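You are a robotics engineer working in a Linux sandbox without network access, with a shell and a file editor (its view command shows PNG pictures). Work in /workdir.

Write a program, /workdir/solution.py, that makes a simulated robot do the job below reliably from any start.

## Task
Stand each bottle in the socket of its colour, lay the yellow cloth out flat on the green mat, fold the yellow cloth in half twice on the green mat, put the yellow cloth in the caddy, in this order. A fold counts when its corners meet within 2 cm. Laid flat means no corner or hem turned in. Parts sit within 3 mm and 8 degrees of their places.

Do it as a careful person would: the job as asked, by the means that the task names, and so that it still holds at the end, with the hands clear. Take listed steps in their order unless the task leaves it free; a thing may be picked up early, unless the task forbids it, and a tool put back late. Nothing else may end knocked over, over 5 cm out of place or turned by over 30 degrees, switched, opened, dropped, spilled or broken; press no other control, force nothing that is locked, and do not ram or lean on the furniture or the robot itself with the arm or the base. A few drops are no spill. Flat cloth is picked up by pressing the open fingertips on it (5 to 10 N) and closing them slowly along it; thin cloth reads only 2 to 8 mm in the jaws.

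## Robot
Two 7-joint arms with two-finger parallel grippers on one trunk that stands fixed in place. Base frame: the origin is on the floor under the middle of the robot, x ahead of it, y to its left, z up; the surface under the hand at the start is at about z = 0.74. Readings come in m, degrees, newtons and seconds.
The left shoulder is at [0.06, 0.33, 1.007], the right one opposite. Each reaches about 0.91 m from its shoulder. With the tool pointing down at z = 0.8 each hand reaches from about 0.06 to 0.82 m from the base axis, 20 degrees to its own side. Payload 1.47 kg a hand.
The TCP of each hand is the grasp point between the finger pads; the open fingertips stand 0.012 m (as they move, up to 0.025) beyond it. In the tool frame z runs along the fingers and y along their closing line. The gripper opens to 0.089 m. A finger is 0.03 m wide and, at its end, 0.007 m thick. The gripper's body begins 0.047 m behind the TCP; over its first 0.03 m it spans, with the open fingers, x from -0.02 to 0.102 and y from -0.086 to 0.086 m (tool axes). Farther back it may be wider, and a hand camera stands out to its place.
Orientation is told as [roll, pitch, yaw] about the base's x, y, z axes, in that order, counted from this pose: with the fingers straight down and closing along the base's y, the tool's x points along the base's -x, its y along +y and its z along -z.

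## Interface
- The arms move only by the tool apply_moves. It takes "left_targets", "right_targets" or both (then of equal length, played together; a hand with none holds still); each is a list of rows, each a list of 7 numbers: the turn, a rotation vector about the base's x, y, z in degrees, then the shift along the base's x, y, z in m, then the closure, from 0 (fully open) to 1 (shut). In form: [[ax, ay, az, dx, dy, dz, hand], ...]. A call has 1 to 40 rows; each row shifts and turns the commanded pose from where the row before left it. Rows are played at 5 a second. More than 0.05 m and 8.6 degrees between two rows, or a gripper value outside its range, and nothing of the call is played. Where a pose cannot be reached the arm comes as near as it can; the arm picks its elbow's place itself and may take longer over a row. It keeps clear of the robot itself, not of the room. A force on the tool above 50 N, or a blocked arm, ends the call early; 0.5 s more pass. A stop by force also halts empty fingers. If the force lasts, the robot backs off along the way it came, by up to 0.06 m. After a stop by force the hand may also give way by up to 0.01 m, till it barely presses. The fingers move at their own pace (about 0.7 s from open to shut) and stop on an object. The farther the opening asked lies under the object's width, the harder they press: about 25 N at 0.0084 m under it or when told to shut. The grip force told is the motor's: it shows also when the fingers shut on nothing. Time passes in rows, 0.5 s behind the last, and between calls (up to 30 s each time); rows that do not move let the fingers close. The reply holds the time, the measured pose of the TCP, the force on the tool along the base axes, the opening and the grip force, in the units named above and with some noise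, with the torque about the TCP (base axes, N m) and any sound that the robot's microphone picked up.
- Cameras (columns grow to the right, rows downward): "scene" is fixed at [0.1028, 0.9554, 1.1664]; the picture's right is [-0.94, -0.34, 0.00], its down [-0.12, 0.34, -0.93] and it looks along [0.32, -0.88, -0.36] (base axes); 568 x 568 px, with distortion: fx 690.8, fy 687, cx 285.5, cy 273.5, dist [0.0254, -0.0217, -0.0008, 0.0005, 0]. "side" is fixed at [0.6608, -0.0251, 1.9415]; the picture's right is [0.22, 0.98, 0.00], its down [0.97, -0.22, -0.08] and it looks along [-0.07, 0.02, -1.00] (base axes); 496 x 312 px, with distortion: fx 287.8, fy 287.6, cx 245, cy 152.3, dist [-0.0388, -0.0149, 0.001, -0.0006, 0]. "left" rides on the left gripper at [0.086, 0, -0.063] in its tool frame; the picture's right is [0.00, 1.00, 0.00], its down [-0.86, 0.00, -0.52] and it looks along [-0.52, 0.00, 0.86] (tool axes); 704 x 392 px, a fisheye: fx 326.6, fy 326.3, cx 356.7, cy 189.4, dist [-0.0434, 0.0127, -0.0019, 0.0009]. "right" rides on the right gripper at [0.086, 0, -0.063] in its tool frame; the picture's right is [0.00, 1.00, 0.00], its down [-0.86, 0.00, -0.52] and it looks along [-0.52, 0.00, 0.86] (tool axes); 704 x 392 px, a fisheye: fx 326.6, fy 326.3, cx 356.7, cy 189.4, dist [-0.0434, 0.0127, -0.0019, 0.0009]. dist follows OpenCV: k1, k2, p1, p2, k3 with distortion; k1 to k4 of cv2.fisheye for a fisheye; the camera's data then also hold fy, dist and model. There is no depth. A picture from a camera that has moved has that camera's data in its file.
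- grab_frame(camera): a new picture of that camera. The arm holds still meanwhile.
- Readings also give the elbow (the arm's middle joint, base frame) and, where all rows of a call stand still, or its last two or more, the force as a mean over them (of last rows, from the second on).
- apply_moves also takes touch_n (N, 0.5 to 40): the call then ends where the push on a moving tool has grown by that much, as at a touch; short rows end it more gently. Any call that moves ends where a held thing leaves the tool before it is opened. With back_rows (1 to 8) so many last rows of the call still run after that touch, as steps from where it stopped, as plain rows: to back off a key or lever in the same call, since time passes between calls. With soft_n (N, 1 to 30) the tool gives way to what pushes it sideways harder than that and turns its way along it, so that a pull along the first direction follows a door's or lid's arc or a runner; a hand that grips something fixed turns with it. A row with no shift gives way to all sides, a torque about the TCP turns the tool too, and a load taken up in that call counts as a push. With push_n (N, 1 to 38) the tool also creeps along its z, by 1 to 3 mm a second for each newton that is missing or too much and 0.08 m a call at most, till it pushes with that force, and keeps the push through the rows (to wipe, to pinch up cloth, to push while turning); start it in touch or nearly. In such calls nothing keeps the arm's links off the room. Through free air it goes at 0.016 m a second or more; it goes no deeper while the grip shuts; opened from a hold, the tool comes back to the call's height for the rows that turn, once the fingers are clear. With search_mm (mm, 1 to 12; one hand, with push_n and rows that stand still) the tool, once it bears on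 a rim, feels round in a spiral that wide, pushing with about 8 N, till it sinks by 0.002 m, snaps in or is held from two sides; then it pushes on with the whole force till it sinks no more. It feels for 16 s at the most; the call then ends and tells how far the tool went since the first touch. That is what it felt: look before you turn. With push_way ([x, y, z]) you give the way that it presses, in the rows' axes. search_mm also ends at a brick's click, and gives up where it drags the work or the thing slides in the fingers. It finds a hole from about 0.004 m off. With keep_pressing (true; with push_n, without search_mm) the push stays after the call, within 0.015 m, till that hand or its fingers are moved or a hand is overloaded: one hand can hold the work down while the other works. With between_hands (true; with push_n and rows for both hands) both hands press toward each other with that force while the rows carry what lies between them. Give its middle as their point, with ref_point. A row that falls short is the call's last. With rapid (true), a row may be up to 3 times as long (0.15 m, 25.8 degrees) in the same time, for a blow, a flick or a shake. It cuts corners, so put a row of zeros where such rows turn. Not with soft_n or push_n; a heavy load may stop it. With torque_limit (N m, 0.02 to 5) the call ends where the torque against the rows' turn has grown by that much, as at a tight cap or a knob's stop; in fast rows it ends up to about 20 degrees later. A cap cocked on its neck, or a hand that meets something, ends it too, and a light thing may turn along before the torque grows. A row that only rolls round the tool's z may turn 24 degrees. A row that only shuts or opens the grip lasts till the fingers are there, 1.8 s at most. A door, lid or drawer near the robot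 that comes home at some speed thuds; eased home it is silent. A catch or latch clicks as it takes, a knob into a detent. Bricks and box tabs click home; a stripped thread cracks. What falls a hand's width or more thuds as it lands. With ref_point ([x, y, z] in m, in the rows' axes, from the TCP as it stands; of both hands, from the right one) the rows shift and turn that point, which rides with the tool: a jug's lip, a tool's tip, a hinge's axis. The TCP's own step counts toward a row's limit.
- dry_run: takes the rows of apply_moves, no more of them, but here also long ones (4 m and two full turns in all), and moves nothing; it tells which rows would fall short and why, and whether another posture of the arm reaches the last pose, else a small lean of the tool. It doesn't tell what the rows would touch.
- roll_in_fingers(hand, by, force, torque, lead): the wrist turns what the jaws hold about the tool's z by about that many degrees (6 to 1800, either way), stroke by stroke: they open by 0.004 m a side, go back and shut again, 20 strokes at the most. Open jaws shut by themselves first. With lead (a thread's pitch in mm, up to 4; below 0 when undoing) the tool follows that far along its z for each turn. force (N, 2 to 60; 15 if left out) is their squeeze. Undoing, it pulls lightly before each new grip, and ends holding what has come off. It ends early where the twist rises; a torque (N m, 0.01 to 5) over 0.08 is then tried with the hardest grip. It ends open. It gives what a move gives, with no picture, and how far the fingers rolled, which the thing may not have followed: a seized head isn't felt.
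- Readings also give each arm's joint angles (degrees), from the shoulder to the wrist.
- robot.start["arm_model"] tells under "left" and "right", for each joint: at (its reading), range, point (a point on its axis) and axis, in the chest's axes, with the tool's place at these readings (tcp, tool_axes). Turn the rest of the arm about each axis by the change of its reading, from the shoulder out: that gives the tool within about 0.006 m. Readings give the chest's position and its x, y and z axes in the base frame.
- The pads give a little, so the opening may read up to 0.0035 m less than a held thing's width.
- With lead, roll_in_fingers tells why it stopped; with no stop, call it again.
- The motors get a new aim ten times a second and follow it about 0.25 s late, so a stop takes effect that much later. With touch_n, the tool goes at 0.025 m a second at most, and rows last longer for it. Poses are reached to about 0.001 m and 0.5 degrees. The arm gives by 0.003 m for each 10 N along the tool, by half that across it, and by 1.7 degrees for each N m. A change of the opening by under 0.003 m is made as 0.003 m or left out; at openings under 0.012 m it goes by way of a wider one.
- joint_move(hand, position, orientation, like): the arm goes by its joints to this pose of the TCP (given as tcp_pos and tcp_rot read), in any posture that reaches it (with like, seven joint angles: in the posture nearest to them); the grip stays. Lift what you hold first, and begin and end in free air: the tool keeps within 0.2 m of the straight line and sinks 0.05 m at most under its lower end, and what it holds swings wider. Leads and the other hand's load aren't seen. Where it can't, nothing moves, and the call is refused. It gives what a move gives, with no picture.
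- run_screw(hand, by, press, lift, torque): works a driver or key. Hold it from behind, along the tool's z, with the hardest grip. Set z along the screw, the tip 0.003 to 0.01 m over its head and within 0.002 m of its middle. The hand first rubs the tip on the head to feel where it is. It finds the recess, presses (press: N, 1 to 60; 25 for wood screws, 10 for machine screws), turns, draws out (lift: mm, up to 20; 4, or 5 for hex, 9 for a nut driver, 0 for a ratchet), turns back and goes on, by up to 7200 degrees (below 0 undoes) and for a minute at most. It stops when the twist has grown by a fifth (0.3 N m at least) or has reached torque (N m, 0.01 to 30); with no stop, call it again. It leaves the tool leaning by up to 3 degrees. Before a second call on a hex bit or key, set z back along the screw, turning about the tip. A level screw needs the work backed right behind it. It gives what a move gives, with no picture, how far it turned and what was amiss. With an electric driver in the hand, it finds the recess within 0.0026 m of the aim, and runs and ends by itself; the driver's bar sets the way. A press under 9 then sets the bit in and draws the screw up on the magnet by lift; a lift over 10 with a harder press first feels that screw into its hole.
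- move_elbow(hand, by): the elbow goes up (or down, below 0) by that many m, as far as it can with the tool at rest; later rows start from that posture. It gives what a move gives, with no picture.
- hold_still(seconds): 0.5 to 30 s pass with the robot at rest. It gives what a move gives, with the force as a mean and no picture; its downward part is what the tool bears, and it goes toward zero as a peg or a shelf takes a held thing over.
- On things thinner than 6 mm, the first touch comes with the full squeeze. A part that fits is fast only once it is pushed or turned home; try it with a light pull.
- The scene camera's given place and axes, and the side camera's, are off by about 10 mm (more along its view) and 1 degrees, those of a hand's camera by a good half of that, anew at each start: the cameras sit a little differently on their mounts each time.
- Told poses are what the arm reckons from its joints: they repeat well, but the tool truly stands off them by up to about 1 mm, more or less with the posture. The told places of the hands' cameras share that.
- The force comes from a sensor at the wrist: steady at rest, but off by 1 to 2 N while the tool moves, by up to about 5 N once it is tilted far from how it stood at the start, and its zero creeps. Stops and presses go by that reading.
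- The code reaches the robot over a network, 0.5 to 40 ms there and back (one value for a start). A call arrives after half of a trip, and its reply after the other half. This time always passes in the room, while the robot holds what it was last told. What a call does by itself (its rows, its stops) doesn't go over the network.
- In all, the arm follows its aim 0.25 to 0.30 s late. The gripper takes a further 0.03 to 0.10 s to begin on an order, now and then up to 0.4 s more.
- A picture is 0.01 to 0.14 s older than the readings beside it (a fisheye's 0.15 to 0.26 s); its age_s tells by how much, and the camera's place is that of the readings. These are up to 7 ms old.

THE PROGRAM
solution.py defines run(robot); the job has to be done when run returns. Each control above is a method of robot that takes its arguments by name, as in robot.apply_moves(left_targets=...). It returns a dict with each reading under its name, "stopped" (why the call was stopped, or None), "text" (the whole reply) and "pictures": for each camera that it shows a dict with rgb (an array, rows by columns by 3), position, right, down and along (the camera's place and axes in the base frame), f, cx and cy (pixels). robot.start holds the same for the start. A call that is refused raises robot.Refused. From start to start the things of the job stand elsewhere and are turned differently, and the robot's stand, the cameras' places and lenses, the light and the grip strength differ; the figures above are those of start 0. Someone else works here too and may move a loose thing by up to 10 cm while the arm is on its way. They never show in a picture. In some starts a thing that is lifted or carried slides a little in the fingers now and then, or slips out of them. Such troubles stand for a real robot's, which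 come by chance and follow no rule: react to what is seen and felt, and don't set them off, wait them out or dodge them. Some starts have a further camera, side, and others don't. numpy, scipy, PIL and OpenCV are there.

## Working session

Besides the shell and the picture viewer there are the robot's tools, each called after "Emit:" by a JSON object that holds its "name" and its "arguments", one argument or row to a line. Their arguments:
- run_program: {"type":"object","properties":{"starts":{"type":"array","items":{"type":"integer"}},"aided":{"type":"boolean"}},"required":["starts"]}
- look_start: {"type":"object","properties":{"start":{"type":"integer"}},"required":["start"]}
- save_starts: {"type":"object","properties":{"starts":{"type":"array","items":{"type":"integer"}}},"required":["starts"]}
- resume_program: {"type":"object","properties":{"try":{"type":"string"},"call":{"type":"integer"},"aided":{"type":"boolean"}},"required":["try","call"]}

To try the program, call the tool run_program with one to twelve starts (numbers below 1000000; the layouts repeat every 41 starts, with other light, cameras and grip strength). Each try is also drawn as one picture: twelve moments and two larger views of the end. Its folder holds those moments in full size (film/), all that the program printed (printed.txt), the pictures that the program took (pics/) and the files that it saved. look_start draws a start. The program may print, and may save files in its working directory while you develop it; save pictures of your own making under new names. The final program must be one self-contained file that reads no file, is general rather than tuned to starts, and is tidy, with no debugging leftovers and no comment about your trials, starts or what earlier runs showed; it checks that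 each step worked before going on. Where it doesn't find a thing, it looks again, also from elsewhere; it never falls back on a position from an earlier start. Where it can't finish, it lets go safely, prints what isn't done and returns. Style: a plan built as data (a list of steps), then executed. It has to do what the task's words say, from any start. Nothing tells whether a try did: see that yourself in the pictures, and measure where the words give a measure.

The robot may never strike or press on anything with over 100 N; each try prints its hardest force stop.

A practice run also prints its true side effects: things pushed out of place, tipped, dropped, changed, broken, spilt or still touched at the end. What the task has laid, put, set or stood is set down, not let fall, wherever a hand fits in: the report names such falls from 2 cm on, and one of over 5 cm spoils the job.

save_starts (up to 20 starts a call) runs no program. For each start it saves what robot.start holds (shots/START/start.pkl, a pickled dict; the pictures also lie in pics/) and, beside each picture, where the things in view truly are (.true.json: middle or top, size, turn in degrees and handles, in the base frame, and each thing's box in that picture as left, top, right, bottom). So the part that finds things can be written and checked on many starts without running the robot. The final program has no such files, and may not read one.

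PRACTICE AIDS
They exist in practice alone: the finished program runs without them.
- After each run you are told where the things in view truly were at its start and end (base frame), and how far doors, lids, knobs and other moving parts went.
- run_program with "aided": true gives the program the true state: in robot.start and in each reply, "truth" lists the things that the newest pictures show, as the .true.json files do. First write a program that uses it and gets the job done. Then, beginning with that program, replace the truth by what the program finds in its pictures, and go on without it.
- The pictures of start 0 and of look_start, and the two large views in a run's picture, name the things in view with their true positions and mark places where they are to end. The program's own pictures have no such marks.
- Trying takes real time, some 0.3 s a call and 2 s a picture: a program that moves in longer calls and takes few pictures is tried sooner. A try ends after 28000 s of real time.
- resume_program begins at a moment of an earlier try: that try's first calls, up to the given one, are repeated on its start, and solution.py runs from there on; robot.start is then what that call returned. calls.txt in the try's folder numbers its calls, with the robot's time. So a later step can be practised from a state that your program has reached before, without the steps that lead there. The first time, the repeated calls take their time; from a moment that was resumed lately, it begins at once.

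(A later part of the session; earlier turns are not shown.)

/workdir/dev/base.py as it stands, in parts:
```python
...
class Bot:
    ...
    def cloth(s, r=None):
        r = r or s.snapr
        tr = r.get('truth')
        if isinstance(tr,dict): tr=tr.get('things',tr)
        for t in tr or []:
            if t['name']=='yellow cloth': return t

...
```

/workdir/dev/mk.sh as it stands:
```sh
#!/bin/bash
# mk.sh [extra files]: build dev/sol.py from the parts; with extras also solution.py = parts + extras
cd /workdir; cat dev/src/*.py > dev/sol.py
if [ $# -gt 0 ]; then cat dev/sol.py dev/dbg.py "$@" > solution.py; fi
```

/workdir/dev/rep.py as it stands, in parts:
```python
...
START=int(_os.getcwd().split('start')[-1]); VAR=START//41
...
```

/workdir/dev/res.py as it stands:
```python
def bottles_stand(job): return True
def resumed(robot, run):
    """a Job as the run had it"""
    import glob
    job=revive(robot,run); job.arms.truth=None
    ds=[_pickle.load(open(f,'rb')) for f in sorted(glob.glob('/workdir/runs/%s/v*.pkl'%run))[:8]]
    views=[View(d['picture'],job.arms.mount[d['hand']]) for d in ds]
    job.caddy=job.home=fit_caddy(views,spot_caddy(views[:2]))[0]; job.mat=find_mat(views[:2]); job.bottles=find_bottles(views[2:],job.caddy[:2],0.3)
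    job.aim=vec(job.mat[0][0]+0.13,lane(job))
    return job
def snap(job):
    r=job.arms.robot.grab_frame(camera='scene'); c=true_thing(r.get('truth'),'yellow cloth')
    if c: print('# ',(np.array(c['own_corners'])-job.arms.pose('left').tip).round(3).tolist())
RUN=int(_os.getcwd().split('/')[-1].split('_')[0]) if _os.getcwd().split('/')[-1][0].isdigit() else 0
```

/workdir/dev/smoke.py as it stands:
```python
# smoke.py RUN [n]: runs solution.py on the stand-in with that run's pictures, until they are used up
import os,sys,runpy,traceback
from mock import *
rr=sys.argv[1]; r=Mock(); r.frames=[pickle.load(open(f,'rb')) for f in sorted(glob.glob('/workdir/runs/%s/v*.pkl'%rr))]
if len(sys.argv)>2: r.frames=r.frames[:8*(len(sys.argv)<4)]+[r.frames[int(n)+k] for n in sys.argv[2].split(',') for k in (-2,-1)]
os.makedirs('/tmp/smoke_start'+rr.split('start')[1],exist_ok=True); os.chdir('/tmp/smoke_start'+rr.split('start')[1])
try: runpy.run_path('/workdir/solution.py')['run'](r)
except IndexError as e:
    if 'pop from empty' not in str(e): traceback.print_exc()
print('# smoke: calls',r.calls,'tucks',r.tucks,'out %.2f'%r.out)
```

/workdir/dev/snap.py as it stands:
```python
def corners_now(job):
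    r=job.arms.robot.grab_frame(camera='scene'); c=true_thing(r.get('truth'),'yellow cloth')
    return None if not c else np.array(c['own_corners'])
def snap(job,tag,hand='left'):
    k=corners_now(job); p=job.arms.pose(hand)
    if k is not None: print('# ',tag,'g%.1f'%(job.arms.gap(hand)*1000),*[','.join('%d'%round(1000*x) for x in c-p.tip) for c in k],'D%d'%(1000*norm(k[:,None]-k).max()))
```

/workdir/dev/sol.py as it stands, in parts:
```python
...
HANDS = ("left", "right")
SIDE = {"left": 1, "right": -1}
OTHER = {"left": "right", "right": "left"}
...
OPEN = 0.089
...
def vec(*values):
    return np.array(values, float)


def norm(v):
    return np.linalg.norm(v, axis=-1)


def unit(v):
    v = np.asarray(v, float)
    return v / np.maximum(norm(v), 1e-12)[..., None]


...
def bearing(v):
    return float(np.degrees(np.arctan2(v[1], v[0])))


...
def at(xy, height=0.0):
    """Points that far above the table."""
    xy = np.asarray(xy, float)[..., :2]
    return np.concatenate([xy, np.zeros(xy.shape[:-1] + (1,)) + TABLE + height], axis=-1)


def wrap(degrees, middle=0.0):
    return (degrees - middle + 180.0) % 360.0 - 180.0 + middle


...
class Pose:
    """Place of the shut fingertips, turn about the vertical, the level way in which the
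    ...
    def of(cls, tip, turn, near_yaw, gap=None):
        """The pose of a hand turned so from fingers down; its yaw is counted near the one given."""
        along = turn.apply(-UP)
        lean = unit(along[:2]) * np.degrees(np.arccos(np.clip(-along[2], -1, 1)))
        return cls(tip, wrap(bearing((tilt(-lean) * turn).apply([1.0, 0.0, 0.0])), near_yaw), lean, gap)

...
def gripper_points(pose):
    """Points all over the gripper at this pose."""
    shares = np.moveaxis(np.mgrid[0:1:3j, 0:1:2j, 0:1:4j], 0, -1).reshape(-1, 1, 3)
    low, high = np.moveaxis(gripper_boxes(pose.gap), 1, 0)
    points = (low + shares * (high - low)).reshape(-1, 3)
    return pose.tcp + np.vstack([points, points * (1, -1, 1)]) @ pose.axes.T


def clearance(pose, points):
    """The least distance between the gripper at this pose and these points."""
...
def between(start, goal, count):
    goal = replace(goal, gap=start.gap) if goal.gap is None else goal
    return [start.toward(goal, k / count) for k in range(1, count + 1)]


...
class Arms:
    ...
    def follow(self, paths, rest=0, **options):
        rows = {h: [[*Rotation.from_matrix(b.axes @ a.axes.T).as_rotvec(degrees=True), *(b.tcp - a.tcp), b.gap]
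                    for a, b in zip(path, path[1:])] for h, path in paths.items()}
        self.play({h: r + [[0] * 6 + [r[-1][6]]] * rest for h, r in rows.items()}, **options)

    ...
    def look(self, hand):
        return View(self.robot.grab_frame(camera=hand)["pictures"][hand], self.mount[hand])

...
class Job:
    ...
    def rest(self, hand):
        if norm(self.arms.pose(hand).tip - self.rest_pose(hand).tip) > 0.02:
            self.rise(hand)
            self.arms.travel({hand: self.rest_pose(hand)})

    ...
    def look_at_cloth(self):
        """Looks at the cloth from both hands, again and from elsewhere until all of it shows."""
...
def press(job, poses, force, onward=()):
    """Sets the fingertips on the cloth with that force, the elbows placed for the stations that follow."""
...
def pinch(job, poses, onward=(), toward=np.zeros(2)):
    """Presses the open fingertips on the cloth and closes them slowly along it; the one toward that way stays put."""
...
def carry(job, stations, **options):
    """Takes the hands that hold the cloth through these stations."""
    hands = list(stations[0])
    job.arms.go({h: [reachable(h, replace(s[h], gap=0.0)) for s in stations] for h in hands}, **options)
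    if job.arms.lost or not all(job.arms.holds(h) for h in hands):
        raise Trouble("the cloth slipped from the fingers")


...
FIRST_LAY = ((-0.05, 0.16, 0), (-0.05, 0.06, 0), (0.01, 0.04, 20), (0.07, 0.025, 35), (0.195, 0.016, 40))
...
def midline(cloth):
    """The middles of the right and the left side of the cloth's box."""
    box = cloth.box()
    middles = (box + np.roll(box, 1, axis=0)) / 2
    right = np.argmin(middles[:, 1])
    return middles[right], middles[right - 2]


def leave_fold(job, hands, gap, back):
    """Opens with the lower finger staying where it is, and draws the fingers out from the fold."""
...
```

```bash
cd /workdir/dev; cat b7.py | head -40; H=0.15 python3 b7.py 6 '064_start121:fold_second,even_out' '064_start128:fold_second,even_out' '064_start12[237]:fold_second,stow' 2>&1 | tail -3
```

```text
from off import *
import os; H=float(os.environ.get("H",0.21)); ims=[]
for a in sys.argv[2:]:
  rr,_,which=a.partition(':')
  for r in sorted(glob.glob('/workdir/runs/%s'%rr)):
    vs,M=loadrun(r.split('/')[-1])
    for l in open(r+'/log.txt'):
        if l.startswith('# look'):
            n=int(l.split()[2].rstrip("+")); vv=vs[n-2:n]
            if which and str(n) not in which.split(',') and l.split()[3] not in which.split(','): continue
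            c=Cloth(vv,mat_of(vs)); im=cloth_pic(vv,c,truth=tt(vv[0].truth,'yellow cloth'),box=c.area>0.09 or 'fold' in l,half=H,cell=H/150)
            cv2.putText(im,r.split('start')[1]+':%d '%n+l.split()[3],(30,16),0,0.5,(0,255,255)); ims.append(im)
mont(ims,'m1.png',int(sys.argv[1]))
```

View /workdir/dev/m1.png

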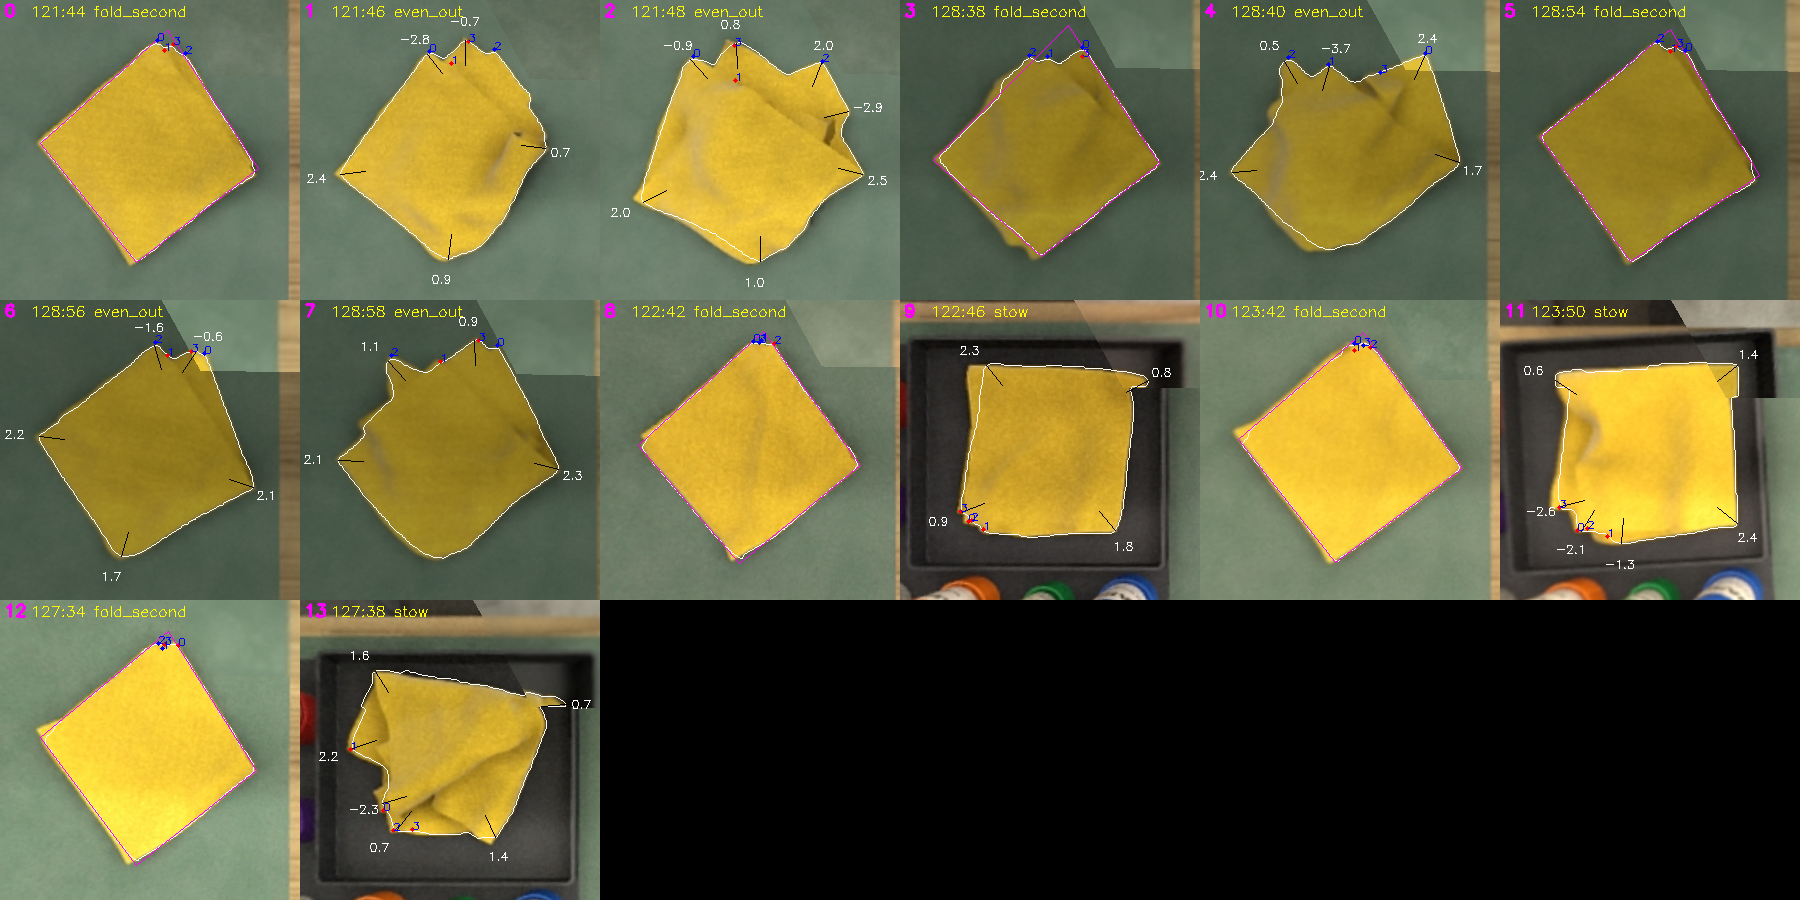

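```bash
cd /workdir/dev; cat > w1.py <<'E'
def shovel(job,way,gap,beyond,t,hand='left',cap=20,force=7.5):
    box, outline = job.cloth.box(), job.cloth.outline
    k = np.argmax(box @ way); out = unit(box[k] - box[k - 2]); corner = box[k] + out * ((outline - box[k]) @ out).max()
    job.rest(OTHER[hand]); yaw=wrap(bearing(out) + 90, 180*SIDE[hand])
    inner=corner+(beyond-gap)*out
    def P(g): return Pose(at(inner+g/2*out,t/2),yaw,-out*min(np.degrees(np.arcsin(min(t/max(g,1e-3),1))),cap),g)
    print('#',corner,out); 
    press(job,{hand:P(gap)},force); snap(job,'pressed')
    job.arms.follow({hand:[P(g) for g in (*np.arange(gap,0.011,-0.004),0.0)]},push_n=force,push_way=[0,0,-1]); snap(job,'shut')
    return P(0),corner,out
def run(robot):
    job=resumed(robot,'045_start%d'%START); job.look_at_cloth(); LAST[0]='stow'; arms=job.arms
    for gap,beyond,t in ((0.056,0.008,0.007),(0.044,0.006,0.007)):
        pose,corner,out=shovel(job,vec(-1,0),gap,beyond,t)
        def st(*ss): carry(job,[{'left':Pose(at(corner-back*out,h),pose.yaw,-lean*out)} for back,h,lean in ss],step=0.02)
        st((0.05,0.05,0)); snap(job,'lifted'); arms.look('left')
        st((0.15,0.20,0),(0.25,0.23,0)); snap(job,'hang')
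        st((0.25,0.20,0),(0.21,0.17,5),(0.11,0.075,20),(0.03,0.02,25)); snap(job,'laid')
        leave_fold(job,['left'],0.03,0.03); job.look_at_cloth()
E
./mk.sh dev/rep.py dev/res.py dev/snap.py dev/w1.py; python3 smoke.py 045_start83 20,20,20,20,20 x 2>&1 | tail -2
```

```text
# look 8 stow A0.29 box 149 155 174 239 f37 |0.30 z 1 1 5 1 d 219 xy 219 t0
# smoke: calls 27 tucks 1 out 0.44
```

Emit:
{"name": "resume_program", "arguments": {
  "try": "runs/057_start83",
  "call": 103,
  "aided": true
}}

```text
start 83: the program ran to its end; ended at 271 s after 48 calls; force stops 0; side effects: none; picture: runs/066_start83/film.png
truly, at the start (base frame, m): bike wash bottle middle [0.368, -0.117, 0.803], turned -110.0 degrees; wet lube bottle middle [0.36, -0.039, 0.799], turned -97.0 degrees; chain cleaner bottle middle [0.37, 0.035, 0.798], turned -84.0 degrees; dry lube bottle middle [0.472, 0.037, 0.799], turned -70.0 degrees; frame polish bottle middle [0.465, -0.035, 0.794], turned -70.0 degrees; tyre sealant bottle middle [0.474, -0.115, 0.801], turned -70.0 degrees; yellow cloth middle [0.503, 0.299, 0.76], its own corners [[0.525, 0.154, 0.741], [0.514, 0.3, 0.741], [0.388, 0.401, 0.741], [0.598, 0.312, 0.741]], 30% lying open; green mat top [0.56, 0.125, 0.74], turned -90.0 degrees; caddy top [0.425, -0.041, 0.744], turned -90.0 degrees; folded red jersey middle [0.455, -0.375, 0.771], turned -89.0 degrees; care caddy middle [0.46, -0.075, 0.755], turned -90.0 degrees; folded red jersey middle [0.465, -0.37, 0.75], turned -91.0 degrees
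truly, at the end (base frame, m): bike wash bottle middle [0.368, -0.117, 0.803], turned -110.0 degrees; wet lube bottle middle [0.36, -0.039, 0.799], turned -97.0 degrees; chain cleaner bottle middle [0.37, 0.035, 0.798], turned -84.0 degrees; dry lube bottle middle [0.472, 0.037, 0.799], turned -70.0 degrees; frame polish bottle middle [0.465, -0.035, 0.794], turned -70.0 degrees; tyre sealant bottle middle [0.474, -0.115, 0.801], turned -70.0 degrees; yellow cloth middle [0.429, 0.355, 0.744], its own corners [[0.339, 0.388, 0.77], [0.347, 0.372, 0.741], [0.332, 0.365, 0.755], [0.333, 0.377, 0.751]], 27% lying open; green mat top [0.56, 0.125, 0.74], turned -90.0 degrees; caddy top [0.425, -0.041, 0.744], turned -90.0 degrees; new bearing middle [0.588, 0.613, 0.762], turned -90.0 degrees; scrap tin middle [0.675, 0.575, 0.754], turned -90.0 degrees; care caddy middle [0.46, -0.075, 0.755], turned -90.0 degrees
# look 2 start A0.28 |0.28 z 12 1 1 5 t206
# [0.349  0.3757] [-0.9926  0.1218]
#  pressed g56.8 -18,11,12 -17,-5,1 -20,-10,1 -22,1,5 D23
#  shut g4.5 -8,12,30 -2,-7,-2 -4,-13,4 -3,-1,3 D37
#  lifted g4.5 3,12,32 -3,-7,-1 -3,-13,6 -2,-1,5 D38
#  hang g4.5 2,11,31 -3,-7,-1 -3,-13,5 -2,-1,4 D37
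#  laid g4.5 -5,13,31 -2,-8,-1 -4,-13,6 -3,-2,4 D38
# look 5 stow A0.27 box 156 161 165 167 f12 |0.27 z 20 1 9 8 d 29 xy 22 t240
# [0.3362 0.3747] [-0.9885  0.1514]
#  pressed g45.2 -10,15,23 1,-3,-1 -16,-7,8 -14,3,7 D31
#  shut g4.7 -6,16,25 -2,-3,-3 -4,-10,2 -2,1,-1 D34
#  lifted g4.5 3,15,25 -2,-3,-4 -2,-10,2 -2,2,-1 D33
#  hang g4.5 4,15,26 -2,-2,-3 -2,-9,3 -1,2,0 D34
#  laid g4.5 -2,17,25 -1,-2,-4 -3,-9,3 -1,2,-1 D34
# look 8 stow A0.28 box 157 160 165 169 f13 |0.27 z 30 1 15 11 d 34 xy 24 t270
```

```bash
cd /workdir/dev; cat > w2.py <<'E'
def swing(job,hand='left'):
    arms=job.arms; right,left=midline(job.cloth); mid=(left+right)/2; job.rest('right')
    start=Pose(at(mid),bearing(left-right)+90,gap=OPEN)
    end=Pose(at((job.mat[0][0]+0.18,job.mat[1][1]-0.24)),90.0,gap=OPEN)
    press(job,{hand:start},4,[{hand:end}])
    arms.follow({hand:[start]+between(start,end,20)},push_n=4,push_way=[0,0,-1]); job.aim=end.tip[:2]
def fold2(job,yaws,rolls,inset=(0.025,0.021),gap=0.056):
    arms,near=job.arms,job.mat[0][0]; right,left=midline(job.cloth); way=unit(left-right); turn=bearing(way)-90
    spots={'left':left-inset[0]*way,'right':right+inset[1]*way}
    span=norm(spots['left']-spots['right'])-0.002; y=job.mat[1][1]-0.24
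    def pair(x,y,h,lean=0): return {k:Pose.of(at((x,y+SIDE[k]*span/2),h),Rotation.from_euler('zxy',(yaws[k],-SIDE[k]*rolls[k],lean),degrees=True),yaws[k],0.0) for k in HANDS}
    poses={h:Pose(at(spots[h]-SIDE[h]*way*min(rolls[h]/15,1)*0.008,0.015*np.sin(np.radians(rolls[h]))),yaws[h]+turn,-SIDE[h]*rolls[h]*way,gap) for h in HANDS}
    span=norm((poses['left'].tip-poses['right'].tip)[:2])-0.002
    st=[pair(near+x,y,h,l) for x,h,l in FIRST_LAY[:-1]+((0.25,0.02,40),)]
    print('# clear %.3f'%clearance(poses['left'],gripper_points(poses['right'])))
    pinch(job,poses,st); snap(job,'shut'); print('# gaps',arms.gap('left'),arms.gap('right'))
    carry(job,[pair(*(left+right)/2,0.17)],step=0.025); snap(job,'hang')
    carry(job,st[:2],step=0.025); snap(job,'dip')
    carry(job,st[2:],step=0.025); snap(job,'laid'); job.aim=vec(near+0.17,y)
    leave_fold(job,HANDS,0.028,0.035)
def run(robot):
    job=resumed(robot,'045_start%d'%START); job.look_at_cloth(); LAST[0]='fold_first'
    swing(job); job.look_at_cloth(); LAST[0]='fold_second'
    fold2(job,{'left':270,'right':-270},{'left':14,'right':14}); job.look_at_cloth()
E
./mk.sh dev/rep.py dev/res.py dev/snap.py dev/w2.py; python3 smoke.py 045_start83 18,20,20,20,20 x 2>&1 | tail -5
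```

```text
# look 4 fold_first A0.29 box 149 155 174 239 f37 |0.30 z 1 1 5 1 d 42 75 t0
# clear 0.019
# gaps 0.004 0.004
# look 6 fold_second A0.29 box 149 155 174 239 f37 |0.30 z 1 1 5 1 d 219 xy 219 t0
# smoke: calls 21 tucks 3 out 0.44
```

Emit:
{"name": "resume_program", "arguments": {
  "try": "runs/045_start83",
  "call": 75,
  "aided": true
}}

```text
start 83: the program ran to its end; ended at 221 s after 40 calls; force stops 0; side effects: none; picture: runs/067_start83/film.png
truly, at the start (base frame, m): bike wash bottle middle [0.368, -0.117, 0.803], turned -110.0 degrees; wet lube bottle middle [0.36, -0.039, 0.799], turned -97.0 degrees; chain cleaner bottle middle [0.37, 0.035, 0.798], turned -84.0 degrees; dry lube bottle middle [0.472, 0.037, 0.799], turned -70.0 degrees; frame polish bottle middle [0.465, -0.035, 0.794], turned -70.0 degrees; tyre sealant bottle middle [0.474, -0.115, 0.801], turned -70.0 degrees; yellow cloth middle [0.503, 0.299, 0.76], its own corners [[0.525, 0.154, 0.741], [0.514, 0.3, 0.741], [0.388, 0.401, 0.741], [0.598, 0.312, 0.741]], 30% lying open; green mat top [0.56, 0.125, 0.74], turned -90.0 degrees; caddy top [0.425, -0.041, 0.744], turned -90.0 degrees; folded red jersey middle [0.455, -0.375, 0.771], turned -89.0 degrees; care caddy middle [0.46, -0.075, 0.755], turned -90.0 degrees; folded red jersey middle [0.465, -0.37, 0.75], turned -91.0 degrees
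truly, at the end (base frame, m): bike wash bottle middle [0.368, -0.117, 0.803], turned -110.0 degrees; wet lube bottle middle [0.36, -0.039, 0.799], turned -97.0 degrees; chain cleaner bottle middle [0.37, 0.035, 0.798], turned -84.0 degrees; dry lube bottle middle [0.472, 0.037, 0.799], turned -70.0 degrees; frame polish bottle middle [0.465, -0.035, 0.794], turned -70.0 degrees; tyre sealant bottle middle [0.474, -0.115, 0.801], turned -70.0 degrees; yellow cloth middle [0.475, 0.253, 0.747], its own corners [[0.404, 0.337, 0.744], [0.423, 0.343, 0.742], [0.372, 0.259, 0.741], [0.373, 0.254, 0.743]], 27% lying open; green mat top [0.56, 0.125, 0.74], turned -90.0 degrees; caddy top [0.425, -0.041, 0.744], turned -90.0 degrees; care caddy middle [0.46, -0.075, 0.755], turned -90.0 degrees; new bearing middle [0.588, 0.613, 0.762], turned -90.0 degrees; scrap tin middle [0.675, 0.575, 0.754], turned -90.0 degrees
# look 2 start A0.53 |0.50 z 8 8 9 1 t152
# look 4 fold_first A0.53 box 156 160 314 320 f8 |0.51 z 8 9 9 1 d 4 8 t176
# clear 0.029
#  shut g10.7 -138,-39,1 103,82,0 111,86,1 -134,-37,-6 D278
# gaps 0.0107 0.0045
#  hang g10.0 -10,31,-141 8,6,-135 9,-6,-165 -8,-11,-165 D48
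#  dip g10.5 -14,29,-142 -9,22,-132 29,-42,-173 25,-51,-171 D93
#  laid g10.5 -139,31,-16 -121,38,-18 -171,-46,-19 -170,-51,-17 D101
# look 6 fold_second A0.27 box 149 150 159 187 f23 |0.27 z 4 2 1 3 d 102 xy 102 t220
```

```bash
cd /workdir; ls dev dev/src; wc -l dev/src/*; cat dev/mk.sh
```

```text
dev:
a1.py
a2.py
a3.py
a4.py
a5.py
a6.py
a7.py
a8.py
a9.py
b1.py
b2.py
b3.py
b4.py
b5.py
b6.py
b7.py
b8.py
b9.py
base.py
c1.py
c2.py
c3.py
c4.py
c5.py
dbg.py
geo.py
kin.py
last.sh
lim.py
m1.png
m2.png
mk.sh
mock.py
mont.py
off.py
rep.py
res.py
s1.py
sc.py
scn.py
smoke.py
smoke2.py
snap.py
sol.py
src
src_v1
summ.py
t1.py
t10.py
t11.py
t12.py
t13.py
t14.py
t15.py
t16.py
t17.py
t18.py
t19.py
t2.py
t20.py
t21.py
t22.py
t23.py
t24.py
t3.py
t4.py
t5.py
t6.py
t7.py
t8.py
t9.py
top.py
u1.py
u2.py
u3.py
u4.py
u5.py
u6.py
u7.py
u8.py
u9.py
v1.py
v2.py
v3.py
v4.py
v5.py
v6.py
v7.py
w1.py
w2.py

dev/src:
10_core.py
20_caddy.py
25_cloth.py
30_job.py
40_bottles.py
45_room.py
50_spread.py
60_fold.py
70_plan.py
  481 dev/src/10_core.py
  223 dev/src/20_caddy.py
  150 dev/src/25_cloth.py
  109 dev/src/30_job.py
  151 dev/src/40_bottles.py
   74 dev/src/45_room.py
  230 dev/src/50_spread.py
  138 dev/src/60_fold.py
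   84 dev/src/70_plan.py
 1640 total
#!/bin/bash
# mk.sh [extra files]: build dev/sol.py from the parts; with extras also solution.py = parts + extras
cd /workdir; cat dev/src/*.py > dev/sol.py
if [ $# -gt 0 ]; then cat dev/sol.py dev/dbg.py "$@" > solution.py; fi
```

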